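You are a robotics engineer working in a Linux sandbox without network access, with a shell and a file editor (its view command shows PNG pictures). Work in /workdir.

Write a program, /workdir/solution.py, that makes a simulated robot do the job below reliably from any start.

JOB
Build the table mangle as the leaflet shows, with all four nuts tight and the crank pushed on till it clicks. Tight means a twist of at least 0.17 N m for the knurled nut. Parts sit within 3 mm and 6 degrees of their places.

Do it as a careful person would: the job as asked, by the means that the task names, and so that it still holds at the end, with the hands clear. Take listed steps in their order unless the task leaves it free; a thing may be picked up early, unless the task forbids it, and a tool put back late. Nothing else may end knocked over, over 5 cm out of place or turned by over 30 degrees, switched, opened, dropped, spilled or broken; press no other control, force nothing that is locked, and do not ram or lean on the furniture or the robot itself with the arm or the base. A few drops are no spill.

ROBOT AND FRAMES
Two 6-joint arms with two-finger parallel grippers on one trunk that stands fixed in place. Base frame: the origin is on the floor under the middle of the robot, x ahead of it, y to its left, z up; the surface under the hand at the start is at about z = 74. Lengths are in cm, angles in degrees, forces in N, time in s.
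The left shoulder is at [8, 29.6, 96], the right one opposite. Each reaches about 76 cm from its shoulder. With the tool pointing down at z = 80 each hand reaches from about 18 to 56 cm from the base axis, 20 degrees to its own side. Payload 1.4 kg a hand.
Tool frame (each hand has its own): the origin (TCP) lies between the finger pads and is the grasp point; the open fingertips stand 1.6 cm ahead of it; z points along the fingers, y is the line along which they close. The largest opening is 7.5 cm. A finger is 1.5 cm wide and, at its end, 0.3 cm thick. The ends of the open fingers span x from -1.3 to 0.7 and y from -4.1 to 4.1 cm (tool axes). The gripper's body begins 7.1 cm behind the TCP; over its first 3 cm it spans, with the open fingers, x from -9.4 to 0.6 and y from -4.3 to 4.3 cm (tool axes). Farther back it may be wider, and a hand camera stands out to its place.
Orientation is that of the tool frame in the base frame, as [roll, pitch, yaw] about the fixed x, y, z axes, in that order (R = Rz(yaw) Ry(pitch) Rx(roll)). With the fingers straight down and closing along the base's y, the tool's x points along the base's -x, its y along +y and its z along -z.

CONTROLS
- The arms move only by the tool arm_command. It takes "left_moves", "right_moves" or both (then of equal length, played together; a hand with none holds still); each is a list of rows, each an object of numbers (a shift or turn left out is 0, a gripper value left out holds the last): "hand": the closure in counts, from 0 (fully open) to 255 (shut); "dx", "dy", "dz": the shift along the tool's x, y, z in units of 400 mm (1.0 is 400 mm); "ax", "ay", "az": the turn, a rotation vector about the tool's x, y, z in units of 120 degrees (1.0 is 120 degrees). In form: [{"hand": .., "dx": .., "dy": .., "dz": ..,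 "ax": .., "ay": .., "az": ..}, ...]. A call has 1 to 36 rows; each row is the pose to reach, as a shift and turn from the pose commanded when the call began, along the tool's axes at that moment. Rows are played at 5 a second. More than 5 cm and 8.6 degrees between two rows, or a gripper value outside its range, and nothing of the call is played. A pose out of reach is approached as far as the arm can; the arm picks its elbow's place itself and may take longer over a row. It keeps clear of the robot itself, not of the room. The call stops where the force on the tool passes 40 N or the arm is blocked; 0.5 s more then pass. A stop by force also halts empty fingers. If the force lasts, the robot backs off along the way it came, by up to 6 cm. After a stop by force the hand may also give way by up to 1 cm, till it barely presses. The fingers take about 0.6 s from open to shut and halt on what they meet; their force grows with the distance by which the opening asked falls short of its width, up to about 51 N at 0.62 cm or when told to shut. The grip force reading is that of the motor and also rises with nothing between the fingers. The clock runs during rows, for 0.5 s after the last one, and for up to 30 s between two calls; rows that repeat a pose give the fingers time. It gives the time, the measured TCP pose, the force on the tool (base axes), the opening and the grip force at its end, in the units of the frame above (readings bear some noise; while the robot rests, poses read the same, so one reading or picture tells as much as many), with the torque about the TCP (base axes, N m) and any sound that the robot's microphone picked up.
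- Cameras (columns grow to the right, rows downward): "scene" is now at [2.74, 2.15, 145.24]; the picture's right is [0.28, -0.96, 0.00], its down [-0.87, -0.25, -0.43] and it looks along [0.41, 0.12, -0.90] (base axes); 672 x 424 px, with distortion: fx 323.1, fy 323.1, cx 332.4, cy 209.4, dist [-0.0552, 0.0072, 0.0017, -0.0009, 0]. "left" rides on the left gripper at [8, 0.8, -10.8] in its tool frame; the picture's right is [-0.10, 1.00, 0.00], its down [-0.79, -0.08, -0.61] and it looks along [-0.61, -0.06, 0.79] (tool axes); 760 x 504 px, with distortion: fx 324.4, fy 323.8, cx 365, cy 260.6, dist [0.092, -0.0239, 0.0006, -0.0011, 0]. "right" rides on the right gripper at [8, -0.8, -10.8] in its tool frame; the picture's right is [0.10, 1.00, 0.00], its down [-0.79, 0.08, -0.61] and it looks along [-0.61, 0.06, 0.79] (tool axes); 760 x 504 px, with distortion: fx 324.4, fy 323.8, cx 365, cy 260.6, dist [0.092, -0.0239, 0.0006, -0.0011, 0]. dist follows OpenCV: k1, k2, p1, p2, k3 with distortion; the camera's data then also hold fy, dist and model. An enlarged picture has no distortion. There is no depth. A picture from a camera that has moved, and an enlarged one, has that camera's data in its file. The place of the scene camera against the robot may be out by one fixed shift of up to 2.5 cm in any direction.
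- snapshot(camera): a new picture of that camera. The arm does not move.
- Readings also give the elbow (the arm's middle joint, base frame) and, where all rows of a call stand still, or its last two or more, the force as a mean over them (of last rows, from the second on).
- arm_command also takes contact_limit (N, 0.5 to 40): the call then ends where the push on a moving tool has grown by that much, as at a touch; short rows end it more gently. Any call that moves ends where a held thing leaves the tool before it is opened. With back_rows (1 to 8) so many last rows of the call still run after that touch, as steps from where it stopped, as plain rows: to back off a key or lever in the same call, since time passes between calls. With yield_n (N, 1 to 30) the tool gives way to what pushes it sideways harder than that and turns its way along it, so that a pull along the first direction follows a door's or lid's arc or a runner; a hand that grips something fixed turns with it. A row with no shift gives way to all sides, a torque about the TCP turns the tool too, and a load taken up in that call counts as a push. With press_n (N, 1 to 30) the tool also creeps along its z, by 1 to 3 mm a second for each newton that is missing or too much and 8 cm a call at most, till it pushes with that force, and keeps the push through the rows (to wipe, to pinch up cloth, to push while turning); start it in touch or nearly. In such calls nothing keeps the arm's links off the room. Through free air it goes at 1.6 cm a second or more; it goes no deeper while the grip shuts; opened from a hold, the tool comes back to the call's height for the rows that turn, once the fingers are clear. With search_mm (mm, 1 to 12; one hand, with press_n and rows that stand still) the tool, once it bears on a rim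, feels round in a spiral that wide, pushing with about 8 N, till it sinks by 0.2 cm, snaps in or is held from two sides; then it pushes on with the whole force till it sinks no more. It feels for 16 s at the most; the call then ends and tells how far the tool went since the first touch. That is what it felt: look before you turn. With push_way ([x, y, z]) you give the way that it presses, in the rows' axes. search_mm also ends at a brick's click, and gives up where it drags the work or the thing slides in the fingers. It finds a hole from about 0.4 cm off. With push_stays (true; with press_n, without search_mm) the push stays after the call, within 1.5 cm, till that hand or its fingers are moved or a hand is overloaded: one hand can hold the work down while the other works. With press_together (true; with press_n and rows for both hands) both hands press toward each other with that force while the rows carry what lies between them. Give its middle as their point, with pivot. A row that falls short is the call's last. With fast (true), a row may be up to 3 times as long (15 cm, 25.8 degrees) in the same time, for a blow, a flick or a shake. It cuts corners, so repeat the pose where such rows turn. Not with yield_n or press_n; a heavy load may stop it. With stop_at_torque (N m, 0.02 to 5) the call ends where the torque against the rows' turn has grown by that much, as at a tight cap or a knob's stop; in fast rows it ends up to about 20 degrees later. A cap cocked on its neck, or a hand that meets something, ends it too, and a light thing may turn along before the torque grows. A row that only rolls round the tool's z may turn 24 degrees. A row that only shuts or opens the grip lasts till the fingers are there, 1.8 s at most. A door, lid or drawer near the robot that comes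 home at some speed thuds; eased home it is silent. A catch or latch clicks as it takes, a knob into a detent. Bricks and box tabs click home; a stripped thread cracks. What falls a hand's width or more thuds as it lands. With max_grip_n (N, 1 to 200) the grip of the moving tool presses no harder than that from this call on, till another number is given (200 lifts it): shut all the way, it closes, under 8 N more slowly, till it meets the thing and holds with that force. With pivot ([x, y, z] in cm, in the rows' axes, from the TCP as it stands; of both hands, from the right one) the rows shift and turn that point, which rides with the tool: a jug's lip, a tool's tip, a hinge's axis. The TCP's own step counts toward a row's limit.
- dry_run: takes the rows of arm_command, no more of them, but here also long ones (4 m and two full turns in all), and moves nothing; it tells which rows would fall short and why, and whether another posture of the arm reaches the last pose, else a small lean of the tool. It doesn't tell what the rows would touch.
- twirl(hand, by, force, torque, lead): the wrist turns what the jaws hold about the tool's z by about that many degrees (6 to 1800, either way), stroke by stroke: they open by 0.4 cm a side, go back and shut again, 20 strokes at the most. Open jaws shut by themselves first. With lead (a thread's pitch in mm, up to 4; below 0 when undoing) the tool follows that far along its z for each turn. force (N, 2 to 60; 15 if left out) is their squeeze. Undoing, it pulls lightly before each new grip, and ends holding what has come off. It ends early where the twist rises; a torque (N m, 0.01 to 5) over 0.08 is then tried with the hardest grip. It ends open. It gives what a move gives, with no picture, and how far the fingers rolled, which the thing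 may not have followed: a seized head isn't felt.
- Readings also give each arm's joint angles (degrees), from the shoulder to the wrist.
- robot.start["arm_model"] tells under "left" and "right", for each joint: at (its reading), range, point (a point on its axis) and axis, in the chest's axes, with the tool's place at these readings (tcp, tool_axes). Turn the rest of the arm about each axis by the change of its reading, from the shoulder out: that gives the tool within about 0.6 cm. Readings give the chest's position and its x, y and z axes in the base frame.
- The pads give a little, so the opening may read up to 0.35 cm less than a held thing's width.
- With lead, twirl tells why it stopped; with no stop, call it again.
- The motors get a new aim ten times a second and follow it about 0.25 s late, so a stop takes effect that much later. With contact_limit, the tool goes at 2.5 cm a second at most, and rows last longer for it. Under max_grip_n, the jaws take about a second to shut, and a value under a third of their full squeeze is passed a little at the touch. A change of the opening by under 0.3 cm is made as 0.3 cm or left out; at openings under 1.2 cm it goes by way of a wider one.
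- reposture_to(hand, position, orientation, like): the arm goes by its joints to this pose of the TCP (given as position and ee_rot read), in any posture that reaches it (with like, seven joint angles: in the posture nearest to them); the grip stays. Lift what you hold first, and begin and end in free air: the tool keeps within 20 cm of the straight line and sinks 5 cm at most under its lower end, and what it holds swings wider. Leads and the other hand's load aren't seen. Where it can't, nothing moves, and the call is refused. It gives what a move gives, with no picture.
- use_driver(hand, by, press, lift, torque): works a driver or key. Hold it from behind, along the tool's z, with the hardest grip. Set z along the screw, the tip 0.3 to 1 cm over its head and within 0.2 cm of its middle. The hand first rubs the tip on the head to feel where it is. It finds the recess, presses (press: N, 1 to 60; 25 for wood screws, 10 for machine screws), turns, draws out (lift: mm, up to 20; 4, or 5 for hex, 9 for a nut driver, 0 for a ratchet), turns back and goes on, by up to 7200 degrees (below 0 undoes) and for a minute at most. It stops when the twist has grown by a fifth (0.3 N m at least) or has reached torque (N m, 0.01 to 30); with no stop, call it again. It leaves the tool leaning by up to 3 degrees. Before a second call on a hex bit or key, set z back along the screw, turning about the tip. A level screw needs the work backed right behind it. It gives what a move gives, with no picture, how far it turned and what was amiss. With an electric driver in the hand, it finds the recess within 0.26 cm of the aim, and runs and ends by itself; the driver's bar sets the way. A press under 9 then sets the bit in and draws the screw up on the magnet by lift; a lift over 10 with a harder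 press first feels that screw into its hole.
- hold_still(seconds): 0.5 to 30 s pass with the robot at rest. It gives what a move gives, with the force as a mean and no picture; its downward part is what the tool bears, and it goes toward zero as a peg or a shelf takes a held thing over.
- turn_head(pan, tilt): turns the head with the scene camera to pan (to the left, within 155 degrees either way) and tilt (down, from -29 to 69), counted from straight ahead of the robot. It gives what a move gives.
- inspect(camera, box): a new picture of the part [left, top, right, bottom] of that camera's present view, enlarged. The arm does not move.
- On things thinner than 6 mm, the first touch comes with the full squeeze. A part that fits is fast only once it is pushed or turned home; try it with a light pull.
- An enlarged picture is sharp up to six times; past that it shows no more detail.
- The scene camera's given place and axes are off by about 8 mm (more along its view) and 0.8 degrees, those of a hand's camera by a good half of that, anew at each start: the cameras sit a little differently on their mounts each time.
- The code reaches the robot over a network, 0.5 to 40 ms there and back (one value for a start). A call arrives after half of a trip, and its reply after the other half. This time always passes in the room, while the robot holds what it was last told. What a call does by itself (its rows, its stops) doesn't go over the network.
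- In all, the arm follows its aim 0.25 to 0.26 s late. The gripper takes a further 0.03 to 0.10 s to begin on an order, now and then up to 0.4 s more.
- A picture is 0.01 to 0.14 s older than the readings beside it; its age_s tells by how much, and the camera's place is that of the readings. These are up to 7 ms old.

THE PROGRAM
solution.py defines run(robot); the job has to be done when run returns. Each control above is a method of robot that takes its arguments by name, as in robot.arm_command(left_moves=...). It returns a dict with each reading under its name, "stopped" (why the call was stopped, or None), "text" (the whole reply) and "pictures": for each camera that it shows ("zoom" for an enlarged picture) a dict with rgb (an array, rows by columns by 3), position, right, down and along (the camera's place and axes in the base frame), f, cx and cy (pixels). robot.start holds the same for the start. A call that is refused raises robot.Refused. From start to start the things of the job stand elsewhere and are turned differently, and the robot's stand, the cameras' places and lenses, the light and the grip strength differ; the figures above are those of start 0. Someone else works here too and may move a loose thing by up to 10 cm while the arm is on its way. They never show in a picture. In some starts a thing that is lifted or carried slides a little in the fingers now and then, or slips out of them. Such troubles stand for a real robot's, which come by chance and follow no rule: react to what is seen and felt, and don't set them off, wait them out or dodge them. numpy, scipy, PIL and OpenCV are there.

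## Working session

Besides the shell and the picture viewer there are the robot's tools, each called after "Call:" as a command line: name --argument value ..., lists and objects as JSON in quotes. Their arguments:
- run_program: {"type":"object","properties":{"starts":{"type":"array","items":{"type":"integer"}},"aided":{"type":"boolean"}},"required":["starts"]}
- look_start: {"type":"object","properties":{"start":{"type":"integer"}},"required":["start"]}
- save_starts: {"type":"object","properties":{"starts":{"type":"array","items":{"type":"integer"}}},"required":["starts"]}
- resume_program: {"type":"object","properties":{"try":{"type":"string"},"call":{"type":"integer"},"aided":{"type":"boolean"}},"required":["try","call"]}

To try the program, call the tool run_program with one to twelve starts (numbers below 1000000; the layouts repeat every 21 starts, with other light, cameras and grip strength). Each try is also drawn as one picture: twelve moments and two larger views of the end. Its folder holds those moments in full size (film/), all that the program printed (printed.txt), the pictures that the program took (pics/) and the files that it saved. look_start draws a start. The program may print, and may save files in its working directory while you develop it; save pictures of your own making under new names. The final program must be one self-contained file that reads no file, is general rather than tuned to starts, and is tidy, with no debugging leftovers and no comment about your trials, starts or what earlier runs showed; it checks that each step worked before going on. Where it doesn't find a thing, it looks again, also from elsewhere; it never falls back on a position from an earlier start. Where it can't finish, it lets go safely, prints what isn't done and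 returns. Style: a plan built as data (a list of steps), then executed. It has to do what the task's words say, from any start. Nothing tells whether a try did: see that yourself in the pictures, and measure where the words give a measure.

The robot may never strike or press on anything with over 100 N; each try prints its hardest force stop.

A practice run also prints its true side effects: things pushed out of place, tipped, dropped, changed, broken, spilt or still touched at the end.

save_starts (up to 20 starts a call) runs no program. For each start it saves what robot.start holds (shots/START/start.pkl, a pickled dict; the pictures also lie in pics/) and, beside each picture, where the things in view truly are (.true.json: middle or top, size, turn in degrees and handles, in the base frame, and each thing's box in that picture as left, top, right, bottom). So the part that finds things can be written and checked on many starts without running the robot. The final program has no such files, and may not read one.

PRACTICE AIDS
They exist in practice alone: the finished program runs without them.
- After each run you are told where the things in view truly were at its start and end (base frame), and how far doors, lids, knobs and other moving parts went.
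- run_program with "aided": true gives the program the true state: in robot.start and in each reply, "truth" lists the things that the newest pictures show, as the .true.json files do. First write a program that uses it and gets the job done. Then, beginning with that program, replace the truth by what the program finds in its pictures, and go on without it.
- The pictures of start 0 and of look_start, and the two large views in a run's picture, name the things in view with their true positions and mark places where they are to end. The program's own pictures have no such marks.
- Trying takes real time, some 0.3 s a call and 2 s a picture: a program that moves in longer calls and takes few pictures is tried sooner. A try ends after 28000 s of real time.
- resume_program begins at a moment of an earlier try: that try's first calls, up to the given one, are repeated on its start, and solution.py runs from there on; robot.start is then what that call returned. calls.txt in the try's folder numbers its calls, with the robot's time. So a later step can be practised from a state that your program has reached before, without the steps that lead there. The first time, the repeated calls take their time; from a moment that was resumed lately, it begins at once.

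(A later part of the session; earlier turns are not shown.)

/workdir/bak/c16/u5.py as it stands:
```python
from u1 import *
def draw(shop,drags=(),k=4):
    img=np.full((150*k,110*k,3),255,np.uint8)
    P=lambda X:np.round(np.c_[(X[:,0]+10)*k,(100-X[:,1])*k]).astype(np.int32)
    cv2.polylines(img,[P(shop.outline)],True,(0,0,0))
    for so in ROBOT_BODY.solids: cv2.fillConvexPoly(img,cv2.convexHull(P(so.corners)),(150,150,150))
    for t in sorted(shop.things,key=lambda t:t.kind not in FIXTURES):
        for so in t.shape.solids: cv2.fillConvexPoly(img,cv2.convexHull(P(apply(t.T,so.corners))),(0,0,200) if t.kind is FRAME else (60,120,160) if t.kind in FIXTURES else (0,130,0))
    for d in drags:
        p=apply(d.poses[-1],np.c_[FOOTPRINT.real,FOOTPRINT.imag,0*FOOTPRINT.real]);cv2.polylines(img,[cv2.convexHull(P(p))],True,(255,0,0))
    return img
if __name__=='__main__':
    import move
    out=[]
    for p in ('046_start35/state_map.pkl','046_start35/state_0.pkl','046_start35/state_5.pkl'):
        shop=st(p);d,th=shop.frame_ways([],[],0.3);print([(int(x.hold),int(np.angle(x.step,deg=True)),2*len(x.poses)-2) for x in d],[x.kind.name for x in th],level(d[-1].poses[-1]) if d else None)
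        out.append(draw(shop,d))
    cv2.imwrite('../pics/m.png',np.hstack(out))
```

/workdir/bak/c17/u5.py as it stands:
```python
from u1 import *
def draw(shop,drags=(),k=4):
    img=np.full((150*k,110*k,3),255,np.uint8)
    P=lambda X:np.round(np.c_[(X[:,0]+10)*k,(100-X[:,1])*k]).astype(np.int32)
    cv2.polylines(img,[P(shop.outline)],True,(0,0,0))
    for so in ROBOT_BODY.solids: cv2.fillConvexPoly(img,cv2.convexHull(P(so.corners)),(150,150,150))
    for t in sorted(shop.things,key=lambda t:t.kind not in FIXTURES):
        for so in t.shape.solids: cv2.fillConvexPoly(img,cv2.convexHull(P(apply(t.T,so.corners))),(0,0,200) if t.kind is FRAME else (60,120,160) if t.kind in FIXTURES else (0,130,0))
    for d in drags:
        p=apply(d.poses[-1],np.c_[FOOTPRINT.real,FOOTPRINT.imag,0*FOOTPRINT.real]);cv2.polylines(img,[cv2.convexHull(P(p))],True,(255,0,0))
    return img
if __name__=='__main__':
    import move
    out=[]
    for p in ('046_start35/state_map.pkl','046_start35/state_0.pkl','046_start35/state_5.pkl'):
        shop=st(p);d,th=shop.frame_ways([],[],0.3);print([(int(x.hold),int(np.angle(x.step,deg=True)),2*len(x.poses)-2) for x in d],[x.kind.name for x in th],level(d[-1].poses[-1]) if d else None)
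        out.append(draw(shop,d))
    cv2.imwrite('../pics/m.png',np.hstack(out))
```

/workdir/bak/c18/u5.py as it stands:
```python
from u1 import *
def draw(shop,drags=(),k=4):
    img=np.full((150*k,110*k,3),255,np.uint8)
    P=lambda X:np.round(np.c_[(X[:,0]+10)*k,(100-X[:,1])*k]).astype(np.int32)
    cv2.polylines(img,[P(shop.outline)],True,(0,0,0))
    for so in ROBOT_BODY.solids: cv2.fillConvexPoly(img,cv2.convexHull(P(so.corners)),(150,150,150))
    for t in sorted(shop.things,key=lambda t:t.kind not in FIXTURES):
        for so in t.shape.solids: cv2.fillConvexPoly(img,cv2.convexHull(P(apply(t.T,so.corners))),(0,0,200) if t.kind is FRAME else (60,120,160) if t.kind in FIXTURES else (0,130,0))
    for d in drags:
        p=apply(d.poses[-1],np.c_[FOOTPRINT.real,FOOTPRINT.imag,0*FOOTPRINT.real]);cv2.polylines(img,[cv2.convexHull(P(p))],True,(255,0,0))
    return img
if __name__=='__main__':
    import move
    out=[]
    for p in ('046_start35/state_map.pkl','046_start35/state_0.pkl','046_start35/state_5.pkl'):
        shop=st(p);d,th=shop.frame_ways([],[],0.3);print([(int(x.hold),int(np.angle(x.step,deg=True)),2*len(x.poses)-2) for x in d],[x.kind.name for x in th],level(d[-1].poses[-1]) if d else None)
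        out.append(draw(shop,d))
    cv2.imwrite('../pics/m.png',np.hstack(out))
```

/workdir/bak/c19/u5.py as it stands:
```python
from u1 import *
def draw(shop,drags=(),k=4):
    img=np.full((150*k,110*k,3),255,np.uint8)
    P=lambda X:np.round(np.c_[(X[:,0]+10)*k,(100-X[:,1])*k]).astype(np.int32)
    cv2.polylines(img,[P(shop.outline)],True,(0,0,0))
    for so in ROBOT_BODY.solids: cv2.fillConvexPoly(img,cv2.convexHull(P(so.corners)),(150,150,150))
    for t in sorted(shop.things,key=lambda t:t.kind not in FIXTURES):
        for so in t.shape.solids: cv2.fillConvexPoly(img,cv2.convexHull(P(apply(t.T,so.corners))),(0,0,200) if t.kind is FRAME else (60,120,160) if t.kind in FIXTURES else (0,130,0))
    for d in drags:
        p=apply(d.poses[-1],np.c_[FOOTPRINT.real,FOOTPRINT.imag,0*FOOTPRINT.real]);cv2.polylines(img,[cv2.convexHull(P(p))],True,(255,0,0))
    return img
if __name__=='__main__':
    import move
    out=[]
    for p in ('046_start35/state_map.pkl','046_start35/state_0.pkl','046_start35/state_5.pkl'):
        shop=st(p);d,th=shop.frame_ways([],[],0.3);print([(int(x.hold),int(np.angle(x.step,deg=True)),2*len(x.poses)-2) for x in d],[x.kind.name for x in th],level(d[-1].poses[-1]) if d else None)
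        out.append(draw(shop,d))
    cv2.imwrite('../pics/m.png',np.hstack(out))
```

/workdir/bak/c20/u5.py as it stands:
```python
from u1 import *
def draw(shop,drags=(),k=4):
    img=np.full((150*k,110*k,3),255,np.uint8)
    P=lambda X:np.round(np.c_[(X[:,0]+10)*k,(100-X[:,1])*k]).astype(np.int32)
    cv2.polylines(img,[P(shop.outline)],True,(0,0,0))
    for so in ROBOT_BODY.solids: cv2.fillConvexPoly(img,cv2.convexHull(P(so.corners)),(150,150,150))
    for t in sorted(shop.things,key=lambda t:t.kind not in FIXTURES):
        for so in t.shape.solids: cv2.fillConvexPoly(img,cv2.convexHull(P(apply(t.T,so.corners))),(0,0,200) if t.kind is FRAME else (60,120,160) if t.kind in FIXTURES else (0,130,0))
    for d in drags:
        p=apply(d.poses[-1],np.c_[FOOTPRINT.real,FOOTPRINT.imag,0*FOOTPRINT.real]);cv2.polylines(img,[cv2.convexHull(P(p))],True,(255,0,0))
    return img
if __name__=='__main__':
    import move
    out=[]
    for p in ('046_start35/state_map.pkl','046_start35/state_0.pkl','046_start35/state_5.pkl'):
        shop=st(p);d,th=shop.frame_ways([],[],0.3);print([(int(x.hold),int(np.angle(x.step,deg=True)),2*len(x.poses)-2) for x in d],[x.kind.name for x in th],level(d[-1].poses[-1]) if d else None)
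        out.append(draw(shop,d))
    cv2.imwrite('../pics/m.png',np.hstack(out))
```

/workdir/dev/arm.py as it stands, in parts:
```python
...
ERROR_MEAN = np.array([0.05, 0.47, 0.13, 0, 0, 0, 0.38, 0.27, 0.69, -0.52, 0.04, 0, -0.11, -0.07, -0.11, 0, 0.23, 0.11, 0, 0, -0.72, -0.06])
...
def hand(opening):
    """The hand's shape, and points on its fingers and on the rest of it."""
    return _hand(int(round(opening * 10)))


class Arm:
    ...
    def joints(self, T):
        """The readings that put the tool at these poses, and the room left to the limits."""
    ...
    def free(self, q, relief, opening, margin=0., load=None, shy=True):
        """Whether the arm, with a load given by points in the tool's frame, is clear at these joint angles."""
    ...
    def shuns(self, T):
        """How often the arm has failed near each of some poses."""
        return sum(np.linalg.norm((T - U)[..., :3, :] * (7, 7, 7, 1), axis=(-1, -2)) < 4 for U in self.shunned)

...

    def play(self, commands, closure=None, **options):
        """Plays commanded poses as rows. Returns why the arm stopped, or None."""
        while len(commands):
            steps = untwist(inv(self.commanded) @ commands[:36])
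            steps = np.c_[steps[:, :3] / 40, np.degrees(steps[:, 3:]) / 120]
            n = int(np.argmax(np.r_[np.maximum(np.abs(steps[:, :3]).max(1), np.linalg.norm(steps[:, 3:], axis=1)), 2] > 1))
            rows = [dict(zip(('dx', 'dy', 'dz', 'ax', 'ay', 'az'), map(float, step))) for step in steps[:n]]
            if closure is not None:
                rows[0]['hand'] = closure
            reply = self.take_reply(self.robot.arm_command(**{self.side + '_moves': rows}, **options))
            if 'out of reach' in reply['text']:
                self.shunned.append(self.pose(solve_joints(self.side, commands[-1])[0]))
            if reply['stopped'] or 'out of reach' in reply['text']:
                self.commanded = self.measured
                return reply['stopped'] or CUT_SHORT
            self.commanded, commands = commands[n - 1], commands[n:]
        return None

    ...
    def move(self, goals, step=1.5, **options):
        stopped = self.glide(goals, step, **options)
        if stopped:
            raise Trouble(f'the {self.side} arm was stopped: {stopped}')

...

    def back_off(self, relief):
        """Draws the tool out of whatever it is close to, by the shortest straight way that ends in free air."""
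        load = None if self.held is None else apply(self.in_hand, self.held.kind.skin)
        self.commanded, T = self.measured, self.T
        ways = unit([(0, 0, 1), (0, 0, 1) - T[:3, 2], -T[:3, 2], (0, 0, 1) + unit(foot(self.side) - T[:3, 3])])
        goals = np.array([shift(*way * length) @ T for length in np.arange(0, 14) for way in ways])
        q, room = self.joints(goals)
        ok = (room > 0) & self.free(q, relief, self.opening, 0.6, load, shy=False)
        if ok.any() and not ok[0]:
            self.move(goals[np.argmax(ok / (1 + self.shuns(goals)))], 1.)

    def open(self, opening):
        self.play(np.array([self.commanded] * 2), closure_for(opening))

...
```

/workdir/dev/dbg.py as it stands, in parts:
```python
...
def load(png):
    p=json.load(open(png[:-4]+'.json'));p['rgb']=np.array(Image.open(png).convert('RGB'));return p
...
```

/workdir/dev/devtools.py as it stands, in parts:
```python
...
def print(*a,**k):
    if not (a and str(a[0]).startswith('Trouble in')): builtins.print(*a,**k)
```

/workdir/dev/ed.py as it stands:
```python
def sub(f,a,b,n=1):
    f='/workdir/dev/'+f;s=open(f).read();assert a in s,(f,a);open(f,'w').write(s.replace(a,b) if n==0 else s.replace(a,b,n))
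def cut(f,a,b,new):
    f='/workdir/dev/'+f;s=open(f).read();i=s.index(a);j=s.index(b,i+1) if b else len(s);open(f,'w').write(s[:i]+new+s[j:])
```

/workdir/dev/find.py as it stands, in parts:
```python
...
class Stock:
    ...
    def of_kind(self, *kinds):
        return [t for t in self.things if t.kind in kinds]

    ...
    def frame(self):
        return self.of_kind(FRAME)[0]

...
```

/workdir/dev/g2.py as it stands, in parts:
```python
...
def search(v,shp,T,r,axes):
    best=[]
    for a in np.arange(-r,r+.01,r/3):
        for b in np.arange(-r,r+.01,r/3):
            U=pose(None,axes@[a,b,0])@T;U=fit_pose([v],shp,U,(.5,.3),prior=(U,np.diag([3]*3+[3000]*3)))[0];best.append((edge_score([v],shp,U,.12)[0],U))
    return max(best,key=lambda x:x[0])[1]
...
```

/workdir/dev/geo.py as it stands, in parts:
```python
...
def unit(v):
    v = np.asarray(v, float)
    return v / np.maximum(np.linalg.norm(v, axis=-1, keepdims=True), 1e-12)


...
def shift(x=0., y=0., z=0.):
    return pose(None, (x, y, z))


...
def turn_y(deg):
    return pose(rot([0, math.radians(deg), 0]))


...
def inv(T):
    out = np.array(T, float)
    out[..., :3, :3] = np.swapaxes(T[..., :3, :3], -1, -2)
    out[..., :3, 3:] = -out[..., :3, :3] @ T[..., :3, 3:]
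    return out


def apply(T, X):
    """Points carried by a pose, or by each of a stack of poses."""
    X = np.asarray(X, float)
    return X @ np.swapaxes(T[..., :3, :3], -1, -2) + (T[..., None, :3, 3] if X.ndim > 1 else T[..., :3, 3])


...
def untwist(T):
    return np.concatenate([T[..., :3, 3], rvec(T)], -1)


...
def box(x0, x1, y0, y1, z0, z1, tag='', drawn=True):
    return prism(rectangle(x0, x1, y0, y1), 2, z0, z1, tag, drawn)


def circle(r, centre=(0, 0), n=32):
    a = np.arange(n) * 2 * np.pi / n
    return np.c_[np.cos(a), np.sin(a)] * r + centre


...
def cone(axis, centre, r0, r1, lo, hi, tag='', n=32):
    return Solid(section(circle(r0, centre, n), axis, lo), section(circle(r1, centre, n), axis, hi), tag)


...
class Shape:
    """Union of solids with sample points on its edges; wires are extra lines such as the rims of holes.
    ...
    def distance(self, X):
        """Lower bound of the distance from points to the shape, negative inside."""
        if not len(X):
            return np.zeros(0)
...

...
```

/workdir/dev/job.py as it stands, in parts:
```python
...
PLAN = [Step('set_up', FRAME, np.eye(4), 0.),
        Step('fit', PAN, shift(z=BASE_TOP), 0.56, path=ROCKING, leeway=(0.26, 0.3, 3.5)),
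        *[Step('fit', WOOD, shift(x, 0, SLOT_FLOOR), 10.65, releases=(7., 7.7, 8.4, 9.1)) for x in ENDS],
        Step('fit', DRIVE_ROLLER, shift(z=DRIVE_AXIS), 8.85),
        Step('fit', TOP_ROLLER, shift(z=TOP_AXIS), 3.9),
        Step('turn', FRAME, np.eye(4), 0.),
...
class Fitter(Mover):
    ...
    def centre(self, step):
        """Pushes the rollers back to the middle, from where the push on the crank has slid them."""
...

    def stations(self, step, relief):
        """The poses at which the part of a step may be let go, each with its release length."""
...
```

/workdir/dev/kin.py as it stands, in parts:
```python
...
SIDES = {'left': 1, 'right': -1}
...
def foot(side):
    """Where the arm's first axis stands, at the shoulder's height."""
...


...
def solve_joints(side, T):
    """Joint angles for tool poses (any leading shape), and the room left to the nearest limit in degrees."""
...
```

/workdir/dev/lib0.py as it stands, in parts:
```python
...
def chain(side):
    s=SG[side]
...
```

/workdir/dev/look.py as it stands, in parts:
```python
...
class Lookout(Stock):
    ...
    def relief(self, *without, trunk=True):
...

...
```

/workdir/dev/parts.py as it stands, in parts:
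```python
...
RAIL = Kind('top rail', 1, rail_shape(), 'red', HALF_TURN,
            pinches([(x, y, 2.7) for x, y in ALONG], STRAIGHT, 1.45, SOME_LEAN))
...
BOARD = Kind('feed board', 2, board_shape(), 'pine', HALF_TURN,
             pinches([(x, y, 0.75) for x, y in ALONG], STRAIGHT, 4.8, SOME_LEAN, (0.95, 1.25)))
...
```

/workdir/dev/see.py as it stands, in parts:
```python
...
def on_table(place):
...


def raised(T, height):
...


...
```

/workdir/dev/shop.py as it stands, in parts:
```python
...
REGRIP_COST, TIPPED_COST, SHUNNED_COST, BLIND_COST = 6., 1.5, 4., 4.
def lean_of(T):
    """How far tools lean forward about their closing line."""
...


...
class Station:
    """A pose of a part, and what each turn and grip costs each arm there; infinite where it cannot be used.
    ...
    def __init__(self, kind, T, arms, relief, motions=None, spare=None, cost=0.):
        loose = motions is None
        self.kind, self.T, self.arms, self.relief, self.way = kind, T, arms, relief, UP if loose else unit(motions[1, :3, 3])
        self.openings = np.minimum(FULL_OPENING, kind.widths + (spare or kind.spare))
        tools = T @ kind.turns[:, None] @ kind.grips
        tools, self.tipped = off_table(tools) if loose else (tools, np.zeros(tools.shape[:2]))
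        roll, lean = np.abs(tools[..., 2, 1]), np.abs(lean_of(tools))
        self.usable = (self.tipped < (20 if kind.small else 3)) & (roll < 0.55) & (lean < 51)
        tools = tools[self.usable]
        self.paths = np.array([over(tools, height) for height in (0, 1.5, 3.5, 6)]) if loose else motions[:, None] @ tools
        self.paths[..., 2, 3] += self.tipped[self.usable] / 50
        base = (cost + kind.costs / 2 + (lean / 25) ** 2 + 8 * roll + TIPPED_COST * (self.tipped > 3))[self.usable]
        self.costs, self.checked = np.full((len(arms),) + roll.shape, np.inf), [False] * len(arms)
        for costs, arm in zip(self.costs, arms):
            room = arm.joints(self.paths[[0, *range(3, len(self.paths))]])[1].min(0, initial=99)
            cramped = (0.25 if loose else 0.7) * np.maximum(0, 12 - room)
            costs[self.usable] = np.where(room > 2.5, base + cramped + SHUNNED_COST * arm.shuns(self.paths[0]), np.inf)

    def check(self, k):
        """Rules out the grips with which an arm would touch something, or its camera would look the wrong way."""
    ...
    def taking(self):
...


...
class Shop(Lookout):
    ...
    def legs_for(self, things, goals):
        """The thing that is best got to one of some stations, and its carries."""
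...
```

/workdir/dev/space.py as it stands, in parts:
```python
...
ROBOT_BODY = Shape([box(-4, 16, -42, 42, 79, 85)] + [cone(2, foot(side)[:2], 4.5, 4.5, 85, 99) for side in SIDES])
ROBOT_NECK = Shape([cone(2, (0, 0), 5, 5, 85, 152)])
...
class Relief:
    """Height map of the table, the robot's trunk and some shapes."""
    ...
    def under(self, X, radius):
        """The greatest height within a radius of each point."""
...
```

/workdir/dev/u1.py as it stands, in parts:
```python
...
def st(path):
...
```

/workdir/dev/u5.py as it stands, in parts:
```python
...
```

```bash
cd /workdir/dev; export PYTHONPATH=.:$PYTHONPATH; cat > t_dry.py <<'E'
from u5 import *
import re,collections
D=pickle.load(open('../runs/056_start0/dry.pkl','rb'))
print(collections.Counter(re.sub(r'[\d.]+','N',d[3].split('(')[-1].split(';')[0]) for d in D))
_,f,b=hand(7.5);P=np.vstack([f,b]);B=[];OK=[]
for q,U,way,t in D:
    m=re.search(r"short: row 7 \(row 7: the arm would meet the robot's body; short by ([\d.]+) cm and ([\d.]+)",t)
    if m and float(m[2])<1: B.append(shift(*way*(13-float(m[1])))@U)
    if t.startswith('every'): OK+= [shift(*way*k)@U for k in range(0,14,2)]
    elif m: OK+=[shift(*way*k)@U for k in np.arange(0,13-float(m[1]),2)]
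B=np.array(B);OK=np.array(OK);pickle.dump((B,OK),open('dryB.pkl','wb'))
rel=Relief([]);s=st('055_start77/state_fail.pkl');a=s.left
rows=[]
for T in B:
    X=apply(T,P);d=ROBOT_BODY.distance(X);i=d.argmin();q=solve_joints('left',T)[0]
    rows.append((d[i],*P[i],*X[i],*q))
rows=np.array(rows);print(len(rows),np.histogram(rows[:,0],[-5,-1,-.5,0,.2,.4,.6,1,1.5,2,3,4,6,10]))
np.set_printoptions(precision=1,suppress=True,linewidth=150)
print(rows[rows[:,0]>0.8][::6][:25])
E
python3 t_dry.py
```

```text
Counter({"row N: the arm would meet the robot's body": 482, 'every row is in reach': 197, 'N is at the shoulder)': 19, 'row N: the arm would meet the other arm': 2, "row N: the arm can't take that pose from this posture": 1})
441 (array([  1,   4,  12,  10,  17,  50, 115, 108,  65,  40,   6,  10,   1]), array([-5. , -1. , -0.5,  0. ,  0.2,  0.4,  0.6,  1. ,  1.5,  2. ,  3. ,  4. ,  6. , 10. ]))
[[   0.9    0.6    6.2   -6.1   10.5   33.    99.6  -19.8  -39.7  138.4   72.1  103.3   59.5]
 [   3.4   -9.4    6.2   -5.1   16.7   42.3   88.4  -53.7   -2.1  138.7   71.    53.6    7.9]
 [   1.    -0.4   -3.9    1.4   12.2   22.3   86.    64.7   -7.1  140.9   58.7   99.   -39. ]
 [   2.8   10.4    2.1  -12.     7.4   37.2   89.1  -95.3  -13.   155.1   15.2   96.4   17.9]
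 [   4.5    0.6    4.1    0.6    7.9   21.1   90.8   50.3   -4.2  134.3   73.5   63.7    3.7]
 [   0.8   10.4   -2.1  -12.     8.4   25.9   99.8   51.7  -37.1  137.8   51.8  124.2    7.1]
 [   1.    -0.4   -4.     1.4   -0.9   38.6   86.  -109.9  -20.3  146.5   53.9  101.2  -45.3]
 [   3.2    9.     2.1  -10.2    7.6   28.1  102.2   65.6  -36.1  135.5   64.7   89.6    5.9]
 [   1.3    0.6   -4.     1.4   -3.3   43.3   81.7  -88.2   27.6  129.8   54.5  135.6    6.9]
 [   1.    -3.2   -6.2   -6.6   11.3   28.7   92.3   68.3  -38.9  159.9   63.6  136.   -40.8]
 [   1.4   -9.4    6.2   -5.1   10.1   34.3   88.1  -66.4    3.4  148.9   64.9   48.2   56.1]
 [   1.    -0.4   -4.1    0.6   17.    42.9   85.9  -35.1   -3.8  136.8   48.1   97.3  -67. ]
 [   2.3    9.     2.1  -10.2    7.4   25.5  101.3   75.   -23.3  133.9   65.7   58.5   -9.2]
 [   1.5    0.6    4.     1.4   -1.5   43.5   82.2 -109.7   27.5  120.    59.7  103.2   53.3]
 [   2.3   -1.1   -6.2   -5.1   11.6   33.7   95.5  -34.6  -22.7  142.    70.3   73.1  -90.8]
 [   1.7    0.6   -6.2   -6.6   11.2   33.2   97.6    0.   -17.4  143.1   70.5  118.1  -38.9]
 [   1.3    0.3    3.8    1.5   15.9   25.8   86.3   20.   -14.7  142.2   57.4   96.3   64.7]
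 [   1.     0.6    4.     1.4   -3.1   11.5   86.    94.9  -14.4  143.5   36.8   53.8    1. ]
 [   1.3    0.6   -4.3   -0.4   10.5   43.3   78.4  -81.9   23.8  136.3   37.8   92.4  -11.7]
 [   3.2   -0.4    4.     1.4   13.1   24.6   88.2   55.2   11.5  130.3   75.9   84.9   -5. ]
 [   1.7   10.4    2.1  -12.     6.    36.2   96.6  -89.2  -11.4  141.7   42.1   76.4    3.6]
 [   0.9    0.6    4.     1.4    2.7   -4.1   85.9   90.8   26.8   94.5   57.7   96.5   87.7]
 [   3.1   -0.4   -3.9    1.4   10.3   37.7   88.1  -44.1   -4.5  137.    66.8   96.1  -51.1]
 [   1.6   10.4    2.1  -12.    12.    31.    93.3  -28.1   -5.6  143.1   51.7  140.8   44. ]
 [   1.3   -0.4   -4.     1.4   15.7    4.9   86.3   88.2   19.7  112.5   54.2  126.3  -21.8]]
```

```bash
cd /workdir/dev; export PYTHONPATH=.:$PYTHONPATH; cat > t_dry2.py <<'E'
from u5 import *
from scipy.optimize import minimize
B,OK=pickle.load(open('dryB.pkl','rb'));_,f,b=hand(7.5);P=np.vstack([f[::3],b]);nf=len(f[::3])
X=apply(B,P);np.set_printoptions(precision=1,suppress=True,linewidth=170)
def sdbox(X,lo,hi):
    d=np.maximum(np.array(lo)-X,X-np.array(hi));return np.linalg.norm(d.clip(0),axis=-1)+d.max(-1).clip(None,0)
def sdcyl(X,r,z0,z1):
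    d=np.stack([np.linalg.norm(X[...,:2]-(6,30),axis=-1)-r,np.maximum(z0-X[...,2],X[...,2]-z1)],-1);return np.linalg.norm(d.clip(0),axis=-1)+d.max(-1).clip(None,0)
dt=sdbox(X,(-4,-42,79),(16,42,85));dc=sdcyl(X,4.5,85,99)
i=dt.argmin(1);xt=X[np.arange(len(X)),i];m=(dc.min(1)>6)
for name,sel in (('top',m&(xt[:,0]<15.5)&(xt[:,1]<41.5)&(xt[:,0]>-3.5)),('front',m&(xt[:,0]>15.5)&(xt[:,2]<85.2)),('side',m&(xt[:,1]>41.5)&(xt[:,2]<85.2))):
    for w,s2 in (('finger',i<nf),('body',i>=nf)): print(name,w,np.sort(dt.min(1)[sel&s2])[::2])
m=dt.min(1)>1.8;i=dc.argmin(1);xc=X[np.arange(len(X)),i];r=np.linalg.norm(xc[:,:2]-(6,30),axis=1)
for z0,z1 in ((85,88),(88,90),(90,92),(92,95),(95,98),(98,100),(100,110)):
    s=m&(xc[:,2]>z0)&(xc[:,2]<z1);print(z0,z1,s.sum(),np.percentile(r[s],[5,25,50,75,90]) if s.any() else '',np.percentile(dc.min(1)[s],[5,25,50,75,90]) if s.any() else '')
E
python3 t_dry2.py; grep -n 'ROBOT_BODY\|ROBOT_NECK\|trunk' *.py | grep -v '^t_\|^u[0-9]\|^e[0-9_]\|^[tvw][0-9]' | cut -c1-170
```

```text
top finger [ 0.6  0.8  0.9  0.9  1.   1.   1.   1.1  1.1  1.2  1.3  1.3  1.3  1.5  1.7  4.9  5.9 12.9]
top body [-0.7 -0.4  0.2  0.4  0.7]
front finger [0.1 0.3 0.5 0.5 0.5 0.6 0.6 0.6 0.6 0.7 0.7 0.7 0.7 0.8 0.8 0.8 0.9 0.9 1.  1.  1.  1.1 1.2 1.2 1.3 1.6 1.7 1.8]
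front body [-0.2  0.4  0.5  2.6]
side finger [0.7 1.  1.1 1.2 1.3 1.4 1.4 1.5 1.5 1.6 1.6 1.7 1.7 1.8 1.8 2.1]
side body [0.7 1.2 1.3]
85 88 2 [ 8.7  9.9 11.5 13.  14. ] [4.2 5.4 7.  8.5 9.5]
88 90 8 [ 4.9  6.6  7.2  8.9 11.5] [0.4 2.1 2.7 4.4 7. ]
90 92 16 [ 5.   5.9  6.4  9.2 13.5] [0.5 1.4 1.9 4.7 9. ]
92 95 36 [4.5 5.8 6.3 6.8 7.7] [0.  1.3 1.8 2.3 3.2]
95 98 48 [3.9 5.8 6.2 6.5 6.8] [-0.6  1.3  1.7  2.   2.3]
98 100 45 [4.2 4.9 5.5 6.  6.4] [0.1 0.7 1.  1.5 1.9]
100 110 44 [2.7 4.2 5.2 5.8 8.5] [1.3 1.8 2.4 3.6 4.9]
arm.py:312:        view.T, view.cover = view.tool @ self.mount, [(hand(self.opening)[0], view.tool, 0.12), (ROBOT_BODY, np.eye(4), 0.2)]
look.py:26:    def relief(self, *without, trunk=True):
look.py:30:        return Relief([(t.shape, t.T) for t in self.things if t not in out], trunk)
look.py:60:        view.T, view.cover = self.scene_fix @ view.T, [(ROBOT_BODY, np.eye(4), 0.5)] + self.left.bulk(shade) + self.right.bulk(shade)
look.py:168:        for shape, U in [(ROBOT_BODY, np.eye(4))] + [(t.shape, t.T) for t in self.things if not t.kind.small]:
maps.py:15:    for so in ROBOT_BODY.solids: cv2.fillConvexPoly(img,cv2.convexHull(P(so.corners)),(150,150,150))
move.py:52:    """Whether the crank's end of the frame points where an arm can work on it, clear of the trunk."""
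move.py:300:        passable, roomy = ((self.relief(thing, trunk=trunk).under(moved, margin) < moved[..., 2] + 0.3).all(-1)
move.py:301:                           for trunk, margin in ((False, 0.4), (True, 2.5)))
move.py:311:        detours, others = self.detours(thing), self.relief(thing, trunk=False)
p2.py:48:        for shape, T in items + [(ROBOT_BODY, np.eye(4)), (ROBOT_NECK, np.eye(4))]:''','''    def __init__(self, items, trunk=True):
p2.py:50:        for shape, T in items + [(ROBOT_BODY, np.eye(4)), (ROBOT_NECK, np.eye(4))] * trunk:''')
p2.py:51:sub('look.py','''    def relief(self, *without):''','''    def relief(self, *without, trunk=True):''')
p2.py:52:sub('look.py','''for t in self.things if t not in out])''','''for t in self.things if t not in out], trunk)''')
p3.py:18:'''        passable, roomy = ((self.relief(thing, trunk=trunk).under(moved, margin) < moved[..., 2] + 0.3).all(-1)
p3.py:19:                           for trunk, margin in ((False, 0.4), (True, 2.5)))''')
p3.py:21:''','''        detours, others = self.detours(thing), self.relief(thing, trunk=False)
shop.py:79:        costs += BLIND_COST * ROBOT_BODY.blocks(apply(self.T, self.kind.shape.centre) + 0 * eyes, eyes, 0.5)
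space.py:6:ROBOT_BODY = Shape([box(-4, 16, -42, 42, 79, 85)] + [cone(2, foot(side)[:2], 4.5, 4.5, 85, 99) for side in SIDES])
space.py:7:ROBOT_NECK = Shape([cone(2, (0, 0), 5, 5, 85, 152)])
space.py:38:    """Height map of the table, the robot's trunk and some shapes."""
space.py:40:    def __init__(self, items, trunk=True):
space.py:42:        for shape, T in items + [(ROBOT_BODY, np.eye(4)), (ROBOT_NECK, np.eye(4))] * trunk:
```

```bash
cd /workdir/dev; export PYTHONPATH=.:$PYTHONPATH; cat > e_20.py <<'E'
from ed import *
sub('space.py', "ROBOT_NECK = Shape([cone(2, (0, 0), 5, 5, 85, 152)])",
"""# The room that the robot keeps its hands out of.
ROBOT_BULK = Shape([box(-5, 16, -42.6, 42.6, 79, 85.9), cone(2, (0, 0), 5, 5, 85, 152)] +
                   [cone(2, foot(side)[:2], 6.1, 6.1, 85, 101.5) for side in SIDES])""")
sub('space.py', "[(ROBOT_BODY, np.eye(4)), (ROBOT_NECK, np.eye(4))] * trunk", "[(ROBOT_BULK, np.eye(4))] * trunk")
cut('arm.py', "    def back_off(self, relief):", "    def open(self, opening):", '''    def clearance(self, T):
        """How far the hand is from the robot's body at some poses."""
        _, finger_points, body_points = hand(self.opening)
        return ROBOT_BULK.distance(apply(T, np.vstack([finger_points[::4], body_points]))).min(-1)

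    def way_out(self, T, relief):
        """The nearest pose in free air to which the tool may be drawn straight up or back from a pose, or None."""
        load = None if self.held is None else apply(self.in_hand, self.held.kind.skin)
        ways = unit([(0, 0, 1), (0, 0, 1) - T[:3, 2], -T[:3, 2], (0, 0, 1) + unit(foot(self.side) - T[:3, 3])])
        goals = np.array([shift(*way * length) @ T for length in np.arange(0, 14) for way in ways])
        q, room = self.joints(goals)
        ok = (room > 0) & self.free(q, relief, self.opening, 0.6, load, shy=False) & (self.clearance(goals) > 1.2)
        return None if not ok.any() else T if ok[0] else goals[np.argmax(ok / (1 + self.shuns(goals)))]

    def back_off(self, relief):
        """Draws the tool out of whatever it is close to; where the robot would not let it, after a step aside."""
        self.commanded, T = self.measured, self.T
        asides = np.array([shift(x, y) @ T for radius in (0.8, 2.) for x, y in circle(radius, n=12)])
        points = apply(asides, hand(self.opening)[1])
        merits = self.clearance(asides) - 50 * (points[..., 2] < relief.under(points, 0.1)).mean(1)
        for start in [T, *asides[np.argsort(-merits)[:10]]]:
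            goal = self.way_out(start, relief)
            if goal is T:
                return
            if goal is not None and self.joints(start)[1] > 0 and self.allows([start, goal]):
                return self.move([start, goal], 1.)

    def allows(self, goals):
        """Whether the robot would take the tool through some poses without meeting itself."""
        commands = chain(self.side, self.joints(np.array(goals))[0])[0]
        return 'would meet' not in self.robot.dry_run(**{self.side + '_moves': self.rows(commands)})['text']

''')
sub('arm.py', '''        while len(commands):
            steps = untwist(inv(self.commanded) @ commands[:36])
            steps = np.c_[steps[:, :3] / 40, np.degrees(steps[:, 3:]) / 120]
            n = int(np.argmax(np.r_[np.maximum(np.abs(steps[:, :3]).max(1), np.linalg.norm(steps[:, 3:], axis=1)), 2] > 1))
            rows = [dict(zip(('dx', 'dy', 'dz', 'ax', 'ay', 'az'), map(float, step))) for step in steps[:n]]
''', '''        while len(commands):
            rows = self.rows(commands)
''')
sub('arm.py', "self.commanded, commands = commands[n - 1], commands[n:]", "self.commanded, commands = commands[len(rows) - 1], commands[len(rows):]")
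sub('arm.py', '''    def play(self, commands''', '''    def rows(self, commands):
        """The rows for as many of some commanded poses as fit into one call."""
        steps = untwist(inv(self.commanded) @ commands[:36])
        steps = np.c_[steps[:, :3] / 40, np.degrees(steps[:, 3:]) / 120]
        n = int(np.argmax(np.r_[np.maximum(np.abs(steps[:, :3]).max(1), np.linalg.norm(steps[:, 3:], axis=1)), 2] > 1))
        return [dict(zip(('dx', 'dy', 'dz', 'ax', 'ay', 'az'), map(float, step))) for step in steps[:n]]

    def play(self, commands''')
sub('shop.py', """            costs[self.usable] = np.where(room > 2.5, base + cramped + SHUNNED_COST * arm.shuns(self.paths[0]), np.inf)
""", """            failures = arm.shuns(self.paths[0])
            costs[self.usable] = np.where((room > 2.5) & (loose * failures < 4), base + cramped + SHUNNED_COST * failures, np.inf)
""")
E
python3 e_20.py; sed -n '/    def distance/,/^    def /p' geo.py parts.py; sed -n '/^def st(/,/^def /p;/^def dv(/,/^def /p' u1.py;  sed -n '/^def dbg_view(/,/^def /p' devtools.py; cat > t_q.py <<'E'
from u5 import *
s=st('055_start90/state_fail.pkl');t=s.of_kind(RAIL)[0];step=PLAN[11]
goals=list(s.stations(step,s.relief(t)))
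for g in goals: [g.check(k) for k in (0,1)];print('goal',np.isfinite(g.costs).any(1).sum(1))
S=Station(RAIL,t.T,s.arms,s.relief(t));[S.check(k) for k in (0,1)];print('start',np.isfinite(S.taking()).any(1).sum(1),S.taking().min(),t.centre,len(s.left.shunned))
try: print(s.legs_for([t],goals)[3])
except Trouble as e: print(e)
s=st('055_start100/state_19.pkl');t=s.of_kind(BOARD)[0];t.T=s.frame.T@PLAN[20].place@shift(0,0,.76)@turn_y(3.5)
for sp in (1.6,1.,0.7):
    S=Station(BOARD,t.T,s.arms,s.relief(t),spare=sp);[S.check(k) for k in (0,1)];print(sp,S.taking().min())
E
python3 t_q.py; grep -c TROUBLE ../runs/055_start90/log.txt; grep TROUBLE ../runs/055_start90/log.txt | uniq -c | tail -5
```

```text
    def distance(self, X):
        """Lower bound of the distance from points to the shape, negative inside."""
        if not len(X):
            return np.zeros(0)
        return np.maximum.reduceat(X @ self.planes[:, :3].T + self.planes[:, 3], self.first, axis=1).min(1)

    def blocks(self, X, eye, grow=-0.015):
def st(path):
    shop=load_state(path,R)
    for a in shop.arms: a.reply={a.side+'_width':7.5}
    return shop
def rec(run):
def dbg_view(run,n):
    import glob
    d=glob.glob('/workdir/runs/%03d_*'%run)[0];m=pickle.load(open(d+'/dbg/%03d.pkl'%n,'rb'))
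    js=[(f,json.load(open(f))) for f in sorted(glob.glob(d+'/pics/*_zoom.json'))]
    ref=cv2.imread(d+'/dbg/%03d.jpg'%n).astype(float)
    c=[(np.abs(cv2.imread(f[:-4]+'png')-ref).mean(),f,j) for f,j in js if abs(j['f']-m['f'])<.6 and abs(j['cx']-m['c'][0])<.6 and abs(j['cy']-m['c'][1])<.6]
    _,f,j=min(c,key=lambda x:x[0]);v=View(dict(j,rgb=cv2.imread(f[:-4]+'png')[...,::-1]),m['T'])
    v.tool,v.items,v.width,v.file=m['tool'],m['items'],m['width'],f
    if v.tool is not None: v.cover=[(hand(v.width)[0],v.tool,.12)]
    return v
def truth(robot,*names,fresh=True):
goal [0 0]
start [80  0] 0.015612920942929253 [22.84 40.55 75.94] 3
no grip is to be had on the top rail
1.6 inf
1.0 1.3576533856106778
0.7 1.107789207180444
34
      1 c442 TROUBLE the wooden bearing lies otherwise than it seemed
      1 c737 TROUBLE no grip is to be had on the top rail
      1 c757 TROUBLE the top rail is no longer where it was
      1 c779 TROUBLE no grip is to be had on the top rail
     21 c792 TROUBLE no grip is to be had on the top rail
```

```bash
cd /workdir/dev; export PYTHONPATH=.:$PYTHONPATH; cat > t_q.py <<'E'
from u5 import *
for n in ('10','fail'):
    s=st(f'055_start90/state_{n}.pkl');t=s.of_kind(RAIL)[0];step=PLAN[11]
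    goals=list(s.stations(step,s.relief(t)))
    for g in goals:
        print(np.isfinite(g.costs).any(1).sum(1));[g.check(k) for k in (0,1)];print('goal',np.isfinite(g.costs).any(1).sum(1))
    print([(t.kind.name,t.centre.round(0).tolist()) for t in s.things if t.centre[2]>80 and t.place is None], untwist(s.frame.T).round(2))
E
python3 t_q.py; grep 'fallen\|missing' ../runs/055_start90/log.txt | tail; sed -n 15,36p look.py; grep -n -A4 'def assembly' find.py
```

```text
[0 0]
goal [0 0]
[('frame', [43.0, 26.0, 85.0]), ('leaflet', [73.0, -10.0, 87.0])] [43.46 25.88 73.94 -0.    0.   -1.65]
[0 0]
goal [0 0]
[('frame', [43.0, 26.0, 85.0]), ('leaflet', [73.0, -10.0, 87.0])] [43.46 25.88 73.94 -0.    0.   -1.65]
c112 missing #18
c128 missing #21
c144 missing drip pan #24
c144 fallen drip pan 0.44 0.27 [27.15 71.10 76.21] #25
c147 missing #26
c753 missing #242
c769 missing #245
c792 missing #247
class Lookout(Stock):
    """The robot's cameras and the arms that carry them."""

    def __init__(self, robot):
        super().__init__()
        self.robot, self.rng = robot, np.random.default_rng(1)
        self.left, self.right = self.arms = Arm(robot, 'left'), Arm(robot, 'right')
        self.left.other, self.right.other = self.right, self.left
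        self.scene = self.scene_tint = self.last_place = None
        self.scene_fix, self.frame_in_scene, self.sightings = np.eye(4), np.eye(4), []

    def relief(self, *without, trunk=True):
        if not self.things:
            return Relief([(UNKNOWN_TABLE, np.eye(4))])
        out = list(without) + [arm.held for arm in self.arms]
        return Relief([(t.shape, t.T) for t in self.things if t not in out], trunk)

    def carry(self, T):
        super().carry(T)
        self.scene_fix = T @ self.scene_fix
        self.sightings = [(arm, q, T @ seen, root) for arm, q, seen, root in self.sightings]

31:    def assembly(self):
32-        return [self.frame] + [t for t in self.things if t.place is not None]
33-
34-    def set_frame(self, T):
35-        self.frame.T = T
```

```bash
cd /workdir/dev; export PYTHONPATH=.:$PYTHONPATH; sed -n 96,146p parts.py | cut -c1-180; sed -n 166,170p parts.py; cat > t_q.py <<'E'
from u5 import *
np.set_printoptions(precision=0,suppress=True,linewidth=170)
s=st(f'055_start90/state_10.pkl');step=PLAN[11];a=s.left
print(a.errors[:6]*10)
for h in (0,2.45,3.3):
    tools=raised(s.frame.T@step.place,h)@RAIL.turns[:,None]@RAIL.grips
    for a in s.arms:
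        q,room=a.joints(tools);i=np.unravel_index(room.argmax(),room.shape);print(h,a.side,room[i],q[i],lean_of(tools[i]),RAIL.grips[i[1]][:3,3])
a=s.left;a.errors=ERROR_MEAN*1
for ang in range(0,91,10):
    row=[]
    for r in range(26,44,2):
        F=on_table([6+r,30,-ang]);tools=np.array([raised(F@step.place,h)@RAIL.turns[:,None]@RAIL.grips for h in (0,3.3)])
        row.append(a.joints(tools)[1].min(0).max())
    print(ang,np.array(row))
E
python3 t_q.py; grep -h 'legs top rail 1.*93\.\|legs top rail 1.*9[2-4]\.[0-9]*\]$' ../runs/05[2-5]*/log.txt | cut -c1-60
```

```text
class Kind:
    """A sort of thing: its shape and paint, the turns that leave it unchanged, its grips and how it can lie."""

    def __init__(self, name, count, shape, paint, turns, grips=(), ups=((0, 0, 1),), spare=1.6):
        self.name, self.count, self.shape, self.paint, self.turns = name, count, shape, paint, np.array(turns)
        grips = [g for g in grips if shape.distance(apply(g[0], finger_skin(g[1] + 0.4))).min() > 0]
        self.grips, self.widths, self.costs = (np.array([g[k] for g in grips]) for k in range(3))
        self.spare, self.small = spare, shape.radius < 4
        self.skin = skin(shape.solids, 0.9)
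        self.rests = [set_down(shape, pose(Rotation.align_vectors([(0, 0, 1)], [up])[0].as_matrix())) for up in unit(ups)]
        self.stands = [T for T in self.rests if np.abs(T[2, :3]).max() > 0.99]

    def turned_over(self, T):
        return T @ shift(z=self.shape.hi[2]) @ turn_x(180)

    def nearest(self, T, other):
        """Of the poses that look the same as T, the one that is turned least from another."""
        T = min(T @ self.turns, key=lambda U: gap(U, other)[1])
        axis = np.abs(unit(rvec(self.turns[1]))) if len(self.turns) > 2 else np.zeros(3)
        return T @ pose(rot(axis * rvec(inv(T) @ other)))

    def yaws(self, rest, step):
        """Headings that all give a different look in one way of lying."""
        same = sum(abs((rest @ T @ inv(rest))[2, 2] - 1) < 1e-6 for T in self.turns)
        return np.linspace(0, 360 / same, math.ceil(360 / same / step), endpoint=False) if same < 8 else [0.]


ANY_LEAN, SOME_LEAN = range(-165, 181, 15), range(-30, 46, 5)
ABOUT_X, ABOUT_Z = [turn_x(a) for a in range(0, 360, 15)], [turn_z(a) for a in range(0, 360, 15)]
ALONG = [(x, 0) for x in (0, 2, -2, 4, -4)]
STRAIGHT, ACROSS = np.eye(4), turn_z(90)
BLOCK_UPS = [(0, 0, 1), (0, 1, 0), (1, 0, 0)]
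WOOD_HEIGHT = 2.2

FRAME = Kind('frame', 1, frame_shape(), 'red', HALF_TURN,
             [(T @ grip, width, cost) for T in HALF_TURN for s in (1, -1) for grip, width, cost in
              pinches([(s * CHEEK, -BOARD_PEG, 7.1)], ACROSS, 1.6, (43, 50, 57), (0.3,)) +
              pinches([(s * CHEEK, BOARD_PEG, 7.1)], ACROSS, 1.6, (-30, -45), (0.3,)) +
              pinches([(s * CHEEK, -2.6, 12)], ACROSS, 2., (50, 60, 70), (0.2,), 1.) +
              pinches([(s * CHEEK, 2.6, 12)], ACROSS, 2., (-30, -45), (0.2,), 1.) +
              pinches([(-CHEEK, s * 2.45, 12.2)], STRAIGHT, 3.1, (62,), (-0.4,), 1.5) +
              pinches([(-CHEEK, s * 2.45, 14.)], STRAIGHT, 3.1, (40,), (0.,), 2.) +
              pinches([(CHEEK, s * 2.45, 12)], STRAIGHT, 3.1, (-35, -45), (0.,), 1.5)], spare=1.1)
PAN = Kind('drip pan', 1, pan_shape(), 'white', HALF_TURN,
           [g for lean in SOME_LEAN for g in pinches([(x + lean / 5.7, 0, 1.2) for x in (-0.2, 0.7, 0.05, 0.45, -0.5, 1.)], STRAIGHT, 5.4, [lean])],
           spare=1.8)
WOOD = Kind('wooden bearing', 2, Shape(bearing_solids(0, WOOD_HEIGHT), spacing=0.07), 'brown', HALF_TURN,
            pinches([(0, 0, 1.3), (0, 0, 1.65), (0, 0, 0.9)], ACROSS, 3., ANY_LEAN, (0.65, 1.)) +
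            pinches([(1.1, 0, 1.1), (-1.1, 0, 1.1)], STRAIGHT, 2.8, ANY_LEAN, (0.65, 1.), 1.), BLOCK_UPS)
BOARD = Kind('feed board', 2, board_shape(), 'pine', HALF_TURN,
             pinches([(x, y, 0.75) for x, y in ALONG], STRAIGHT, 4.8, SOME_LEAN, (0.95, 1.25)))
CRANK = Kind('crank', 1, crank_shape(), 'black', [np.eye(4)],
             [g for a in (90, -90) for flip in HALF_TURN for g in
              pinches([(x, 0, -5.7) for x in (6.2, 5, 8)], turn_x(a) @ flip, 2.3, SOME_LEAN, (0.6,))], [(0, 1, 0), (0, -1, 0)])
[  1.   5.   1. -35. -10. -10.]
0 left 9.143135698407335 [-4. 29. 80. 79. 66. 81.] -24.9743498588723 [-4.  0.  3.]
0 right -17.760719436776924 [ 50.  67.  13.  60.  65. -24.] 45.0256501411277 [-4.  0.  3.]
2.45 left 3.7032007617068814 [-4. 29. 74. 84. 66. 81.] -24.9743498588723 [-4.  0.  3.]
2.45 right -25.741216480642436 [ 50.  64.  13.  62.  65. -24.] 45.0256501411277 [-4.  0.  3.]
3.3 left 1.749904697359483 [-4. 29. 72. 86. 66. 81.] -24.9743498588723 [-4.  0.  3.]
3.3 right -28.679641702090635 [ 50.  64.  13.  63.  65. -24.] 45.0256501411277 [-4.  0.  3.]
0 [43. 43. 44. 44. 44. 44. 44. 43. 41.]
10 [44. 44. 44. 44. 44. 44. 44. 42. 41.]
20 [44. 44. 43. 44. 44. 44. 43. 41. 40.]
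30 [43. 44. 43. 44. 43. 42. 41. 39. 38.]
40 [44. 43. 43. 42. 41. 40. 39. 37. 35.]
50 [39. 41. 40. 39. 38. 36. 35. 34. 32.]
60 [31. 32. 33. 34. 35. 33. 32. 30. 28.]
70 [21. 23. 24. 24. 24. 24. 23. 22. 20.]
80 [14. 15. 15. 15. 15. 14. 13. 11.  9.]
90 [10. 10. 10.  9.  8.  7.  5.  3. -0.]
c1202 legs top rail 1 4.06 right leans 30.00 29.69 [37.00 -4
c1227 legs top rail 1 4.81 right leans 35.00 34.74 [39.00 -4
c1244 legs top rail 1 5.46 right leans 39.88 39.74 [41.01 -4
c1269 legs top rail 1 4.82 right leans 34.85 34.74 [46.60 -3
c717 legs top rail 1 0.03 left leans -0.00 -0.00 [26.00 68.0
c556 legs top rail 1 5.10 left leans -25.26 -25.05 [25.66 19
c947 legs top rail 1 0.08 left leans 5.00 4.72 [25.00 67.00 
c822 legs top rail 1 7.29 left leans -14.68 -14.96 [23.82 36
c693 legs top rail 1 10.15 right leans 45.00 44.67 [36.00 34
c747 legs top rail 1 9.57 left leans -25.00 -25.09 [37.00 49
c659 legs top rail 1 6.52 right leans 40.00 40.02 [45.00 -43
c758 legs top rail 1 7.81 left leans -14.82 -14.89 [26.36 33
c618 legs top rail 1 4.86 left leans -15.00 -14.85 [35.00 61
c642 legs top rail 1 5.74 left leans 29.67 29.85 [41.33 58.6
c941 legs top rail 1 3.48 left leans 30.00 29.69 [38.00 61.0
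c829 legs top rail 1 0.33 left leans 10.00 9.44 [25.00 67.00
c801 legs top rail 1 0.93 left leans 10.00 10.11 [35.00 71.0
c882 legs top rail 1 2.11 left leans -15.00 -14.85 [40.00 52
c635 legs top rail 1 2.97 left leans 15.00 14.93 [38.00 -11.
c740 legs top rail 1 4.51 left leans -30.28 -30.11 [25.69 19
c1162 legs top rail 1 1.29 left leans 20.00 19.95 [40.00 67.
c553 legs top rail 1 5.11 left leans -25.15 -24.91 [25.75 19
c539 legs top rail 1 0.75 left leans -14.90 -14.99 [24.85 41
c616 legs top rail 1 6.20 left leans 5.00 5.15 [45.00 60.00 
c799 legs top rail 1 1.89 left leans -19.97 -19.93 [23.02 26
c1060 legs top rail 1 6.39 left leans 40.00 40.33 [57.00 -13
```

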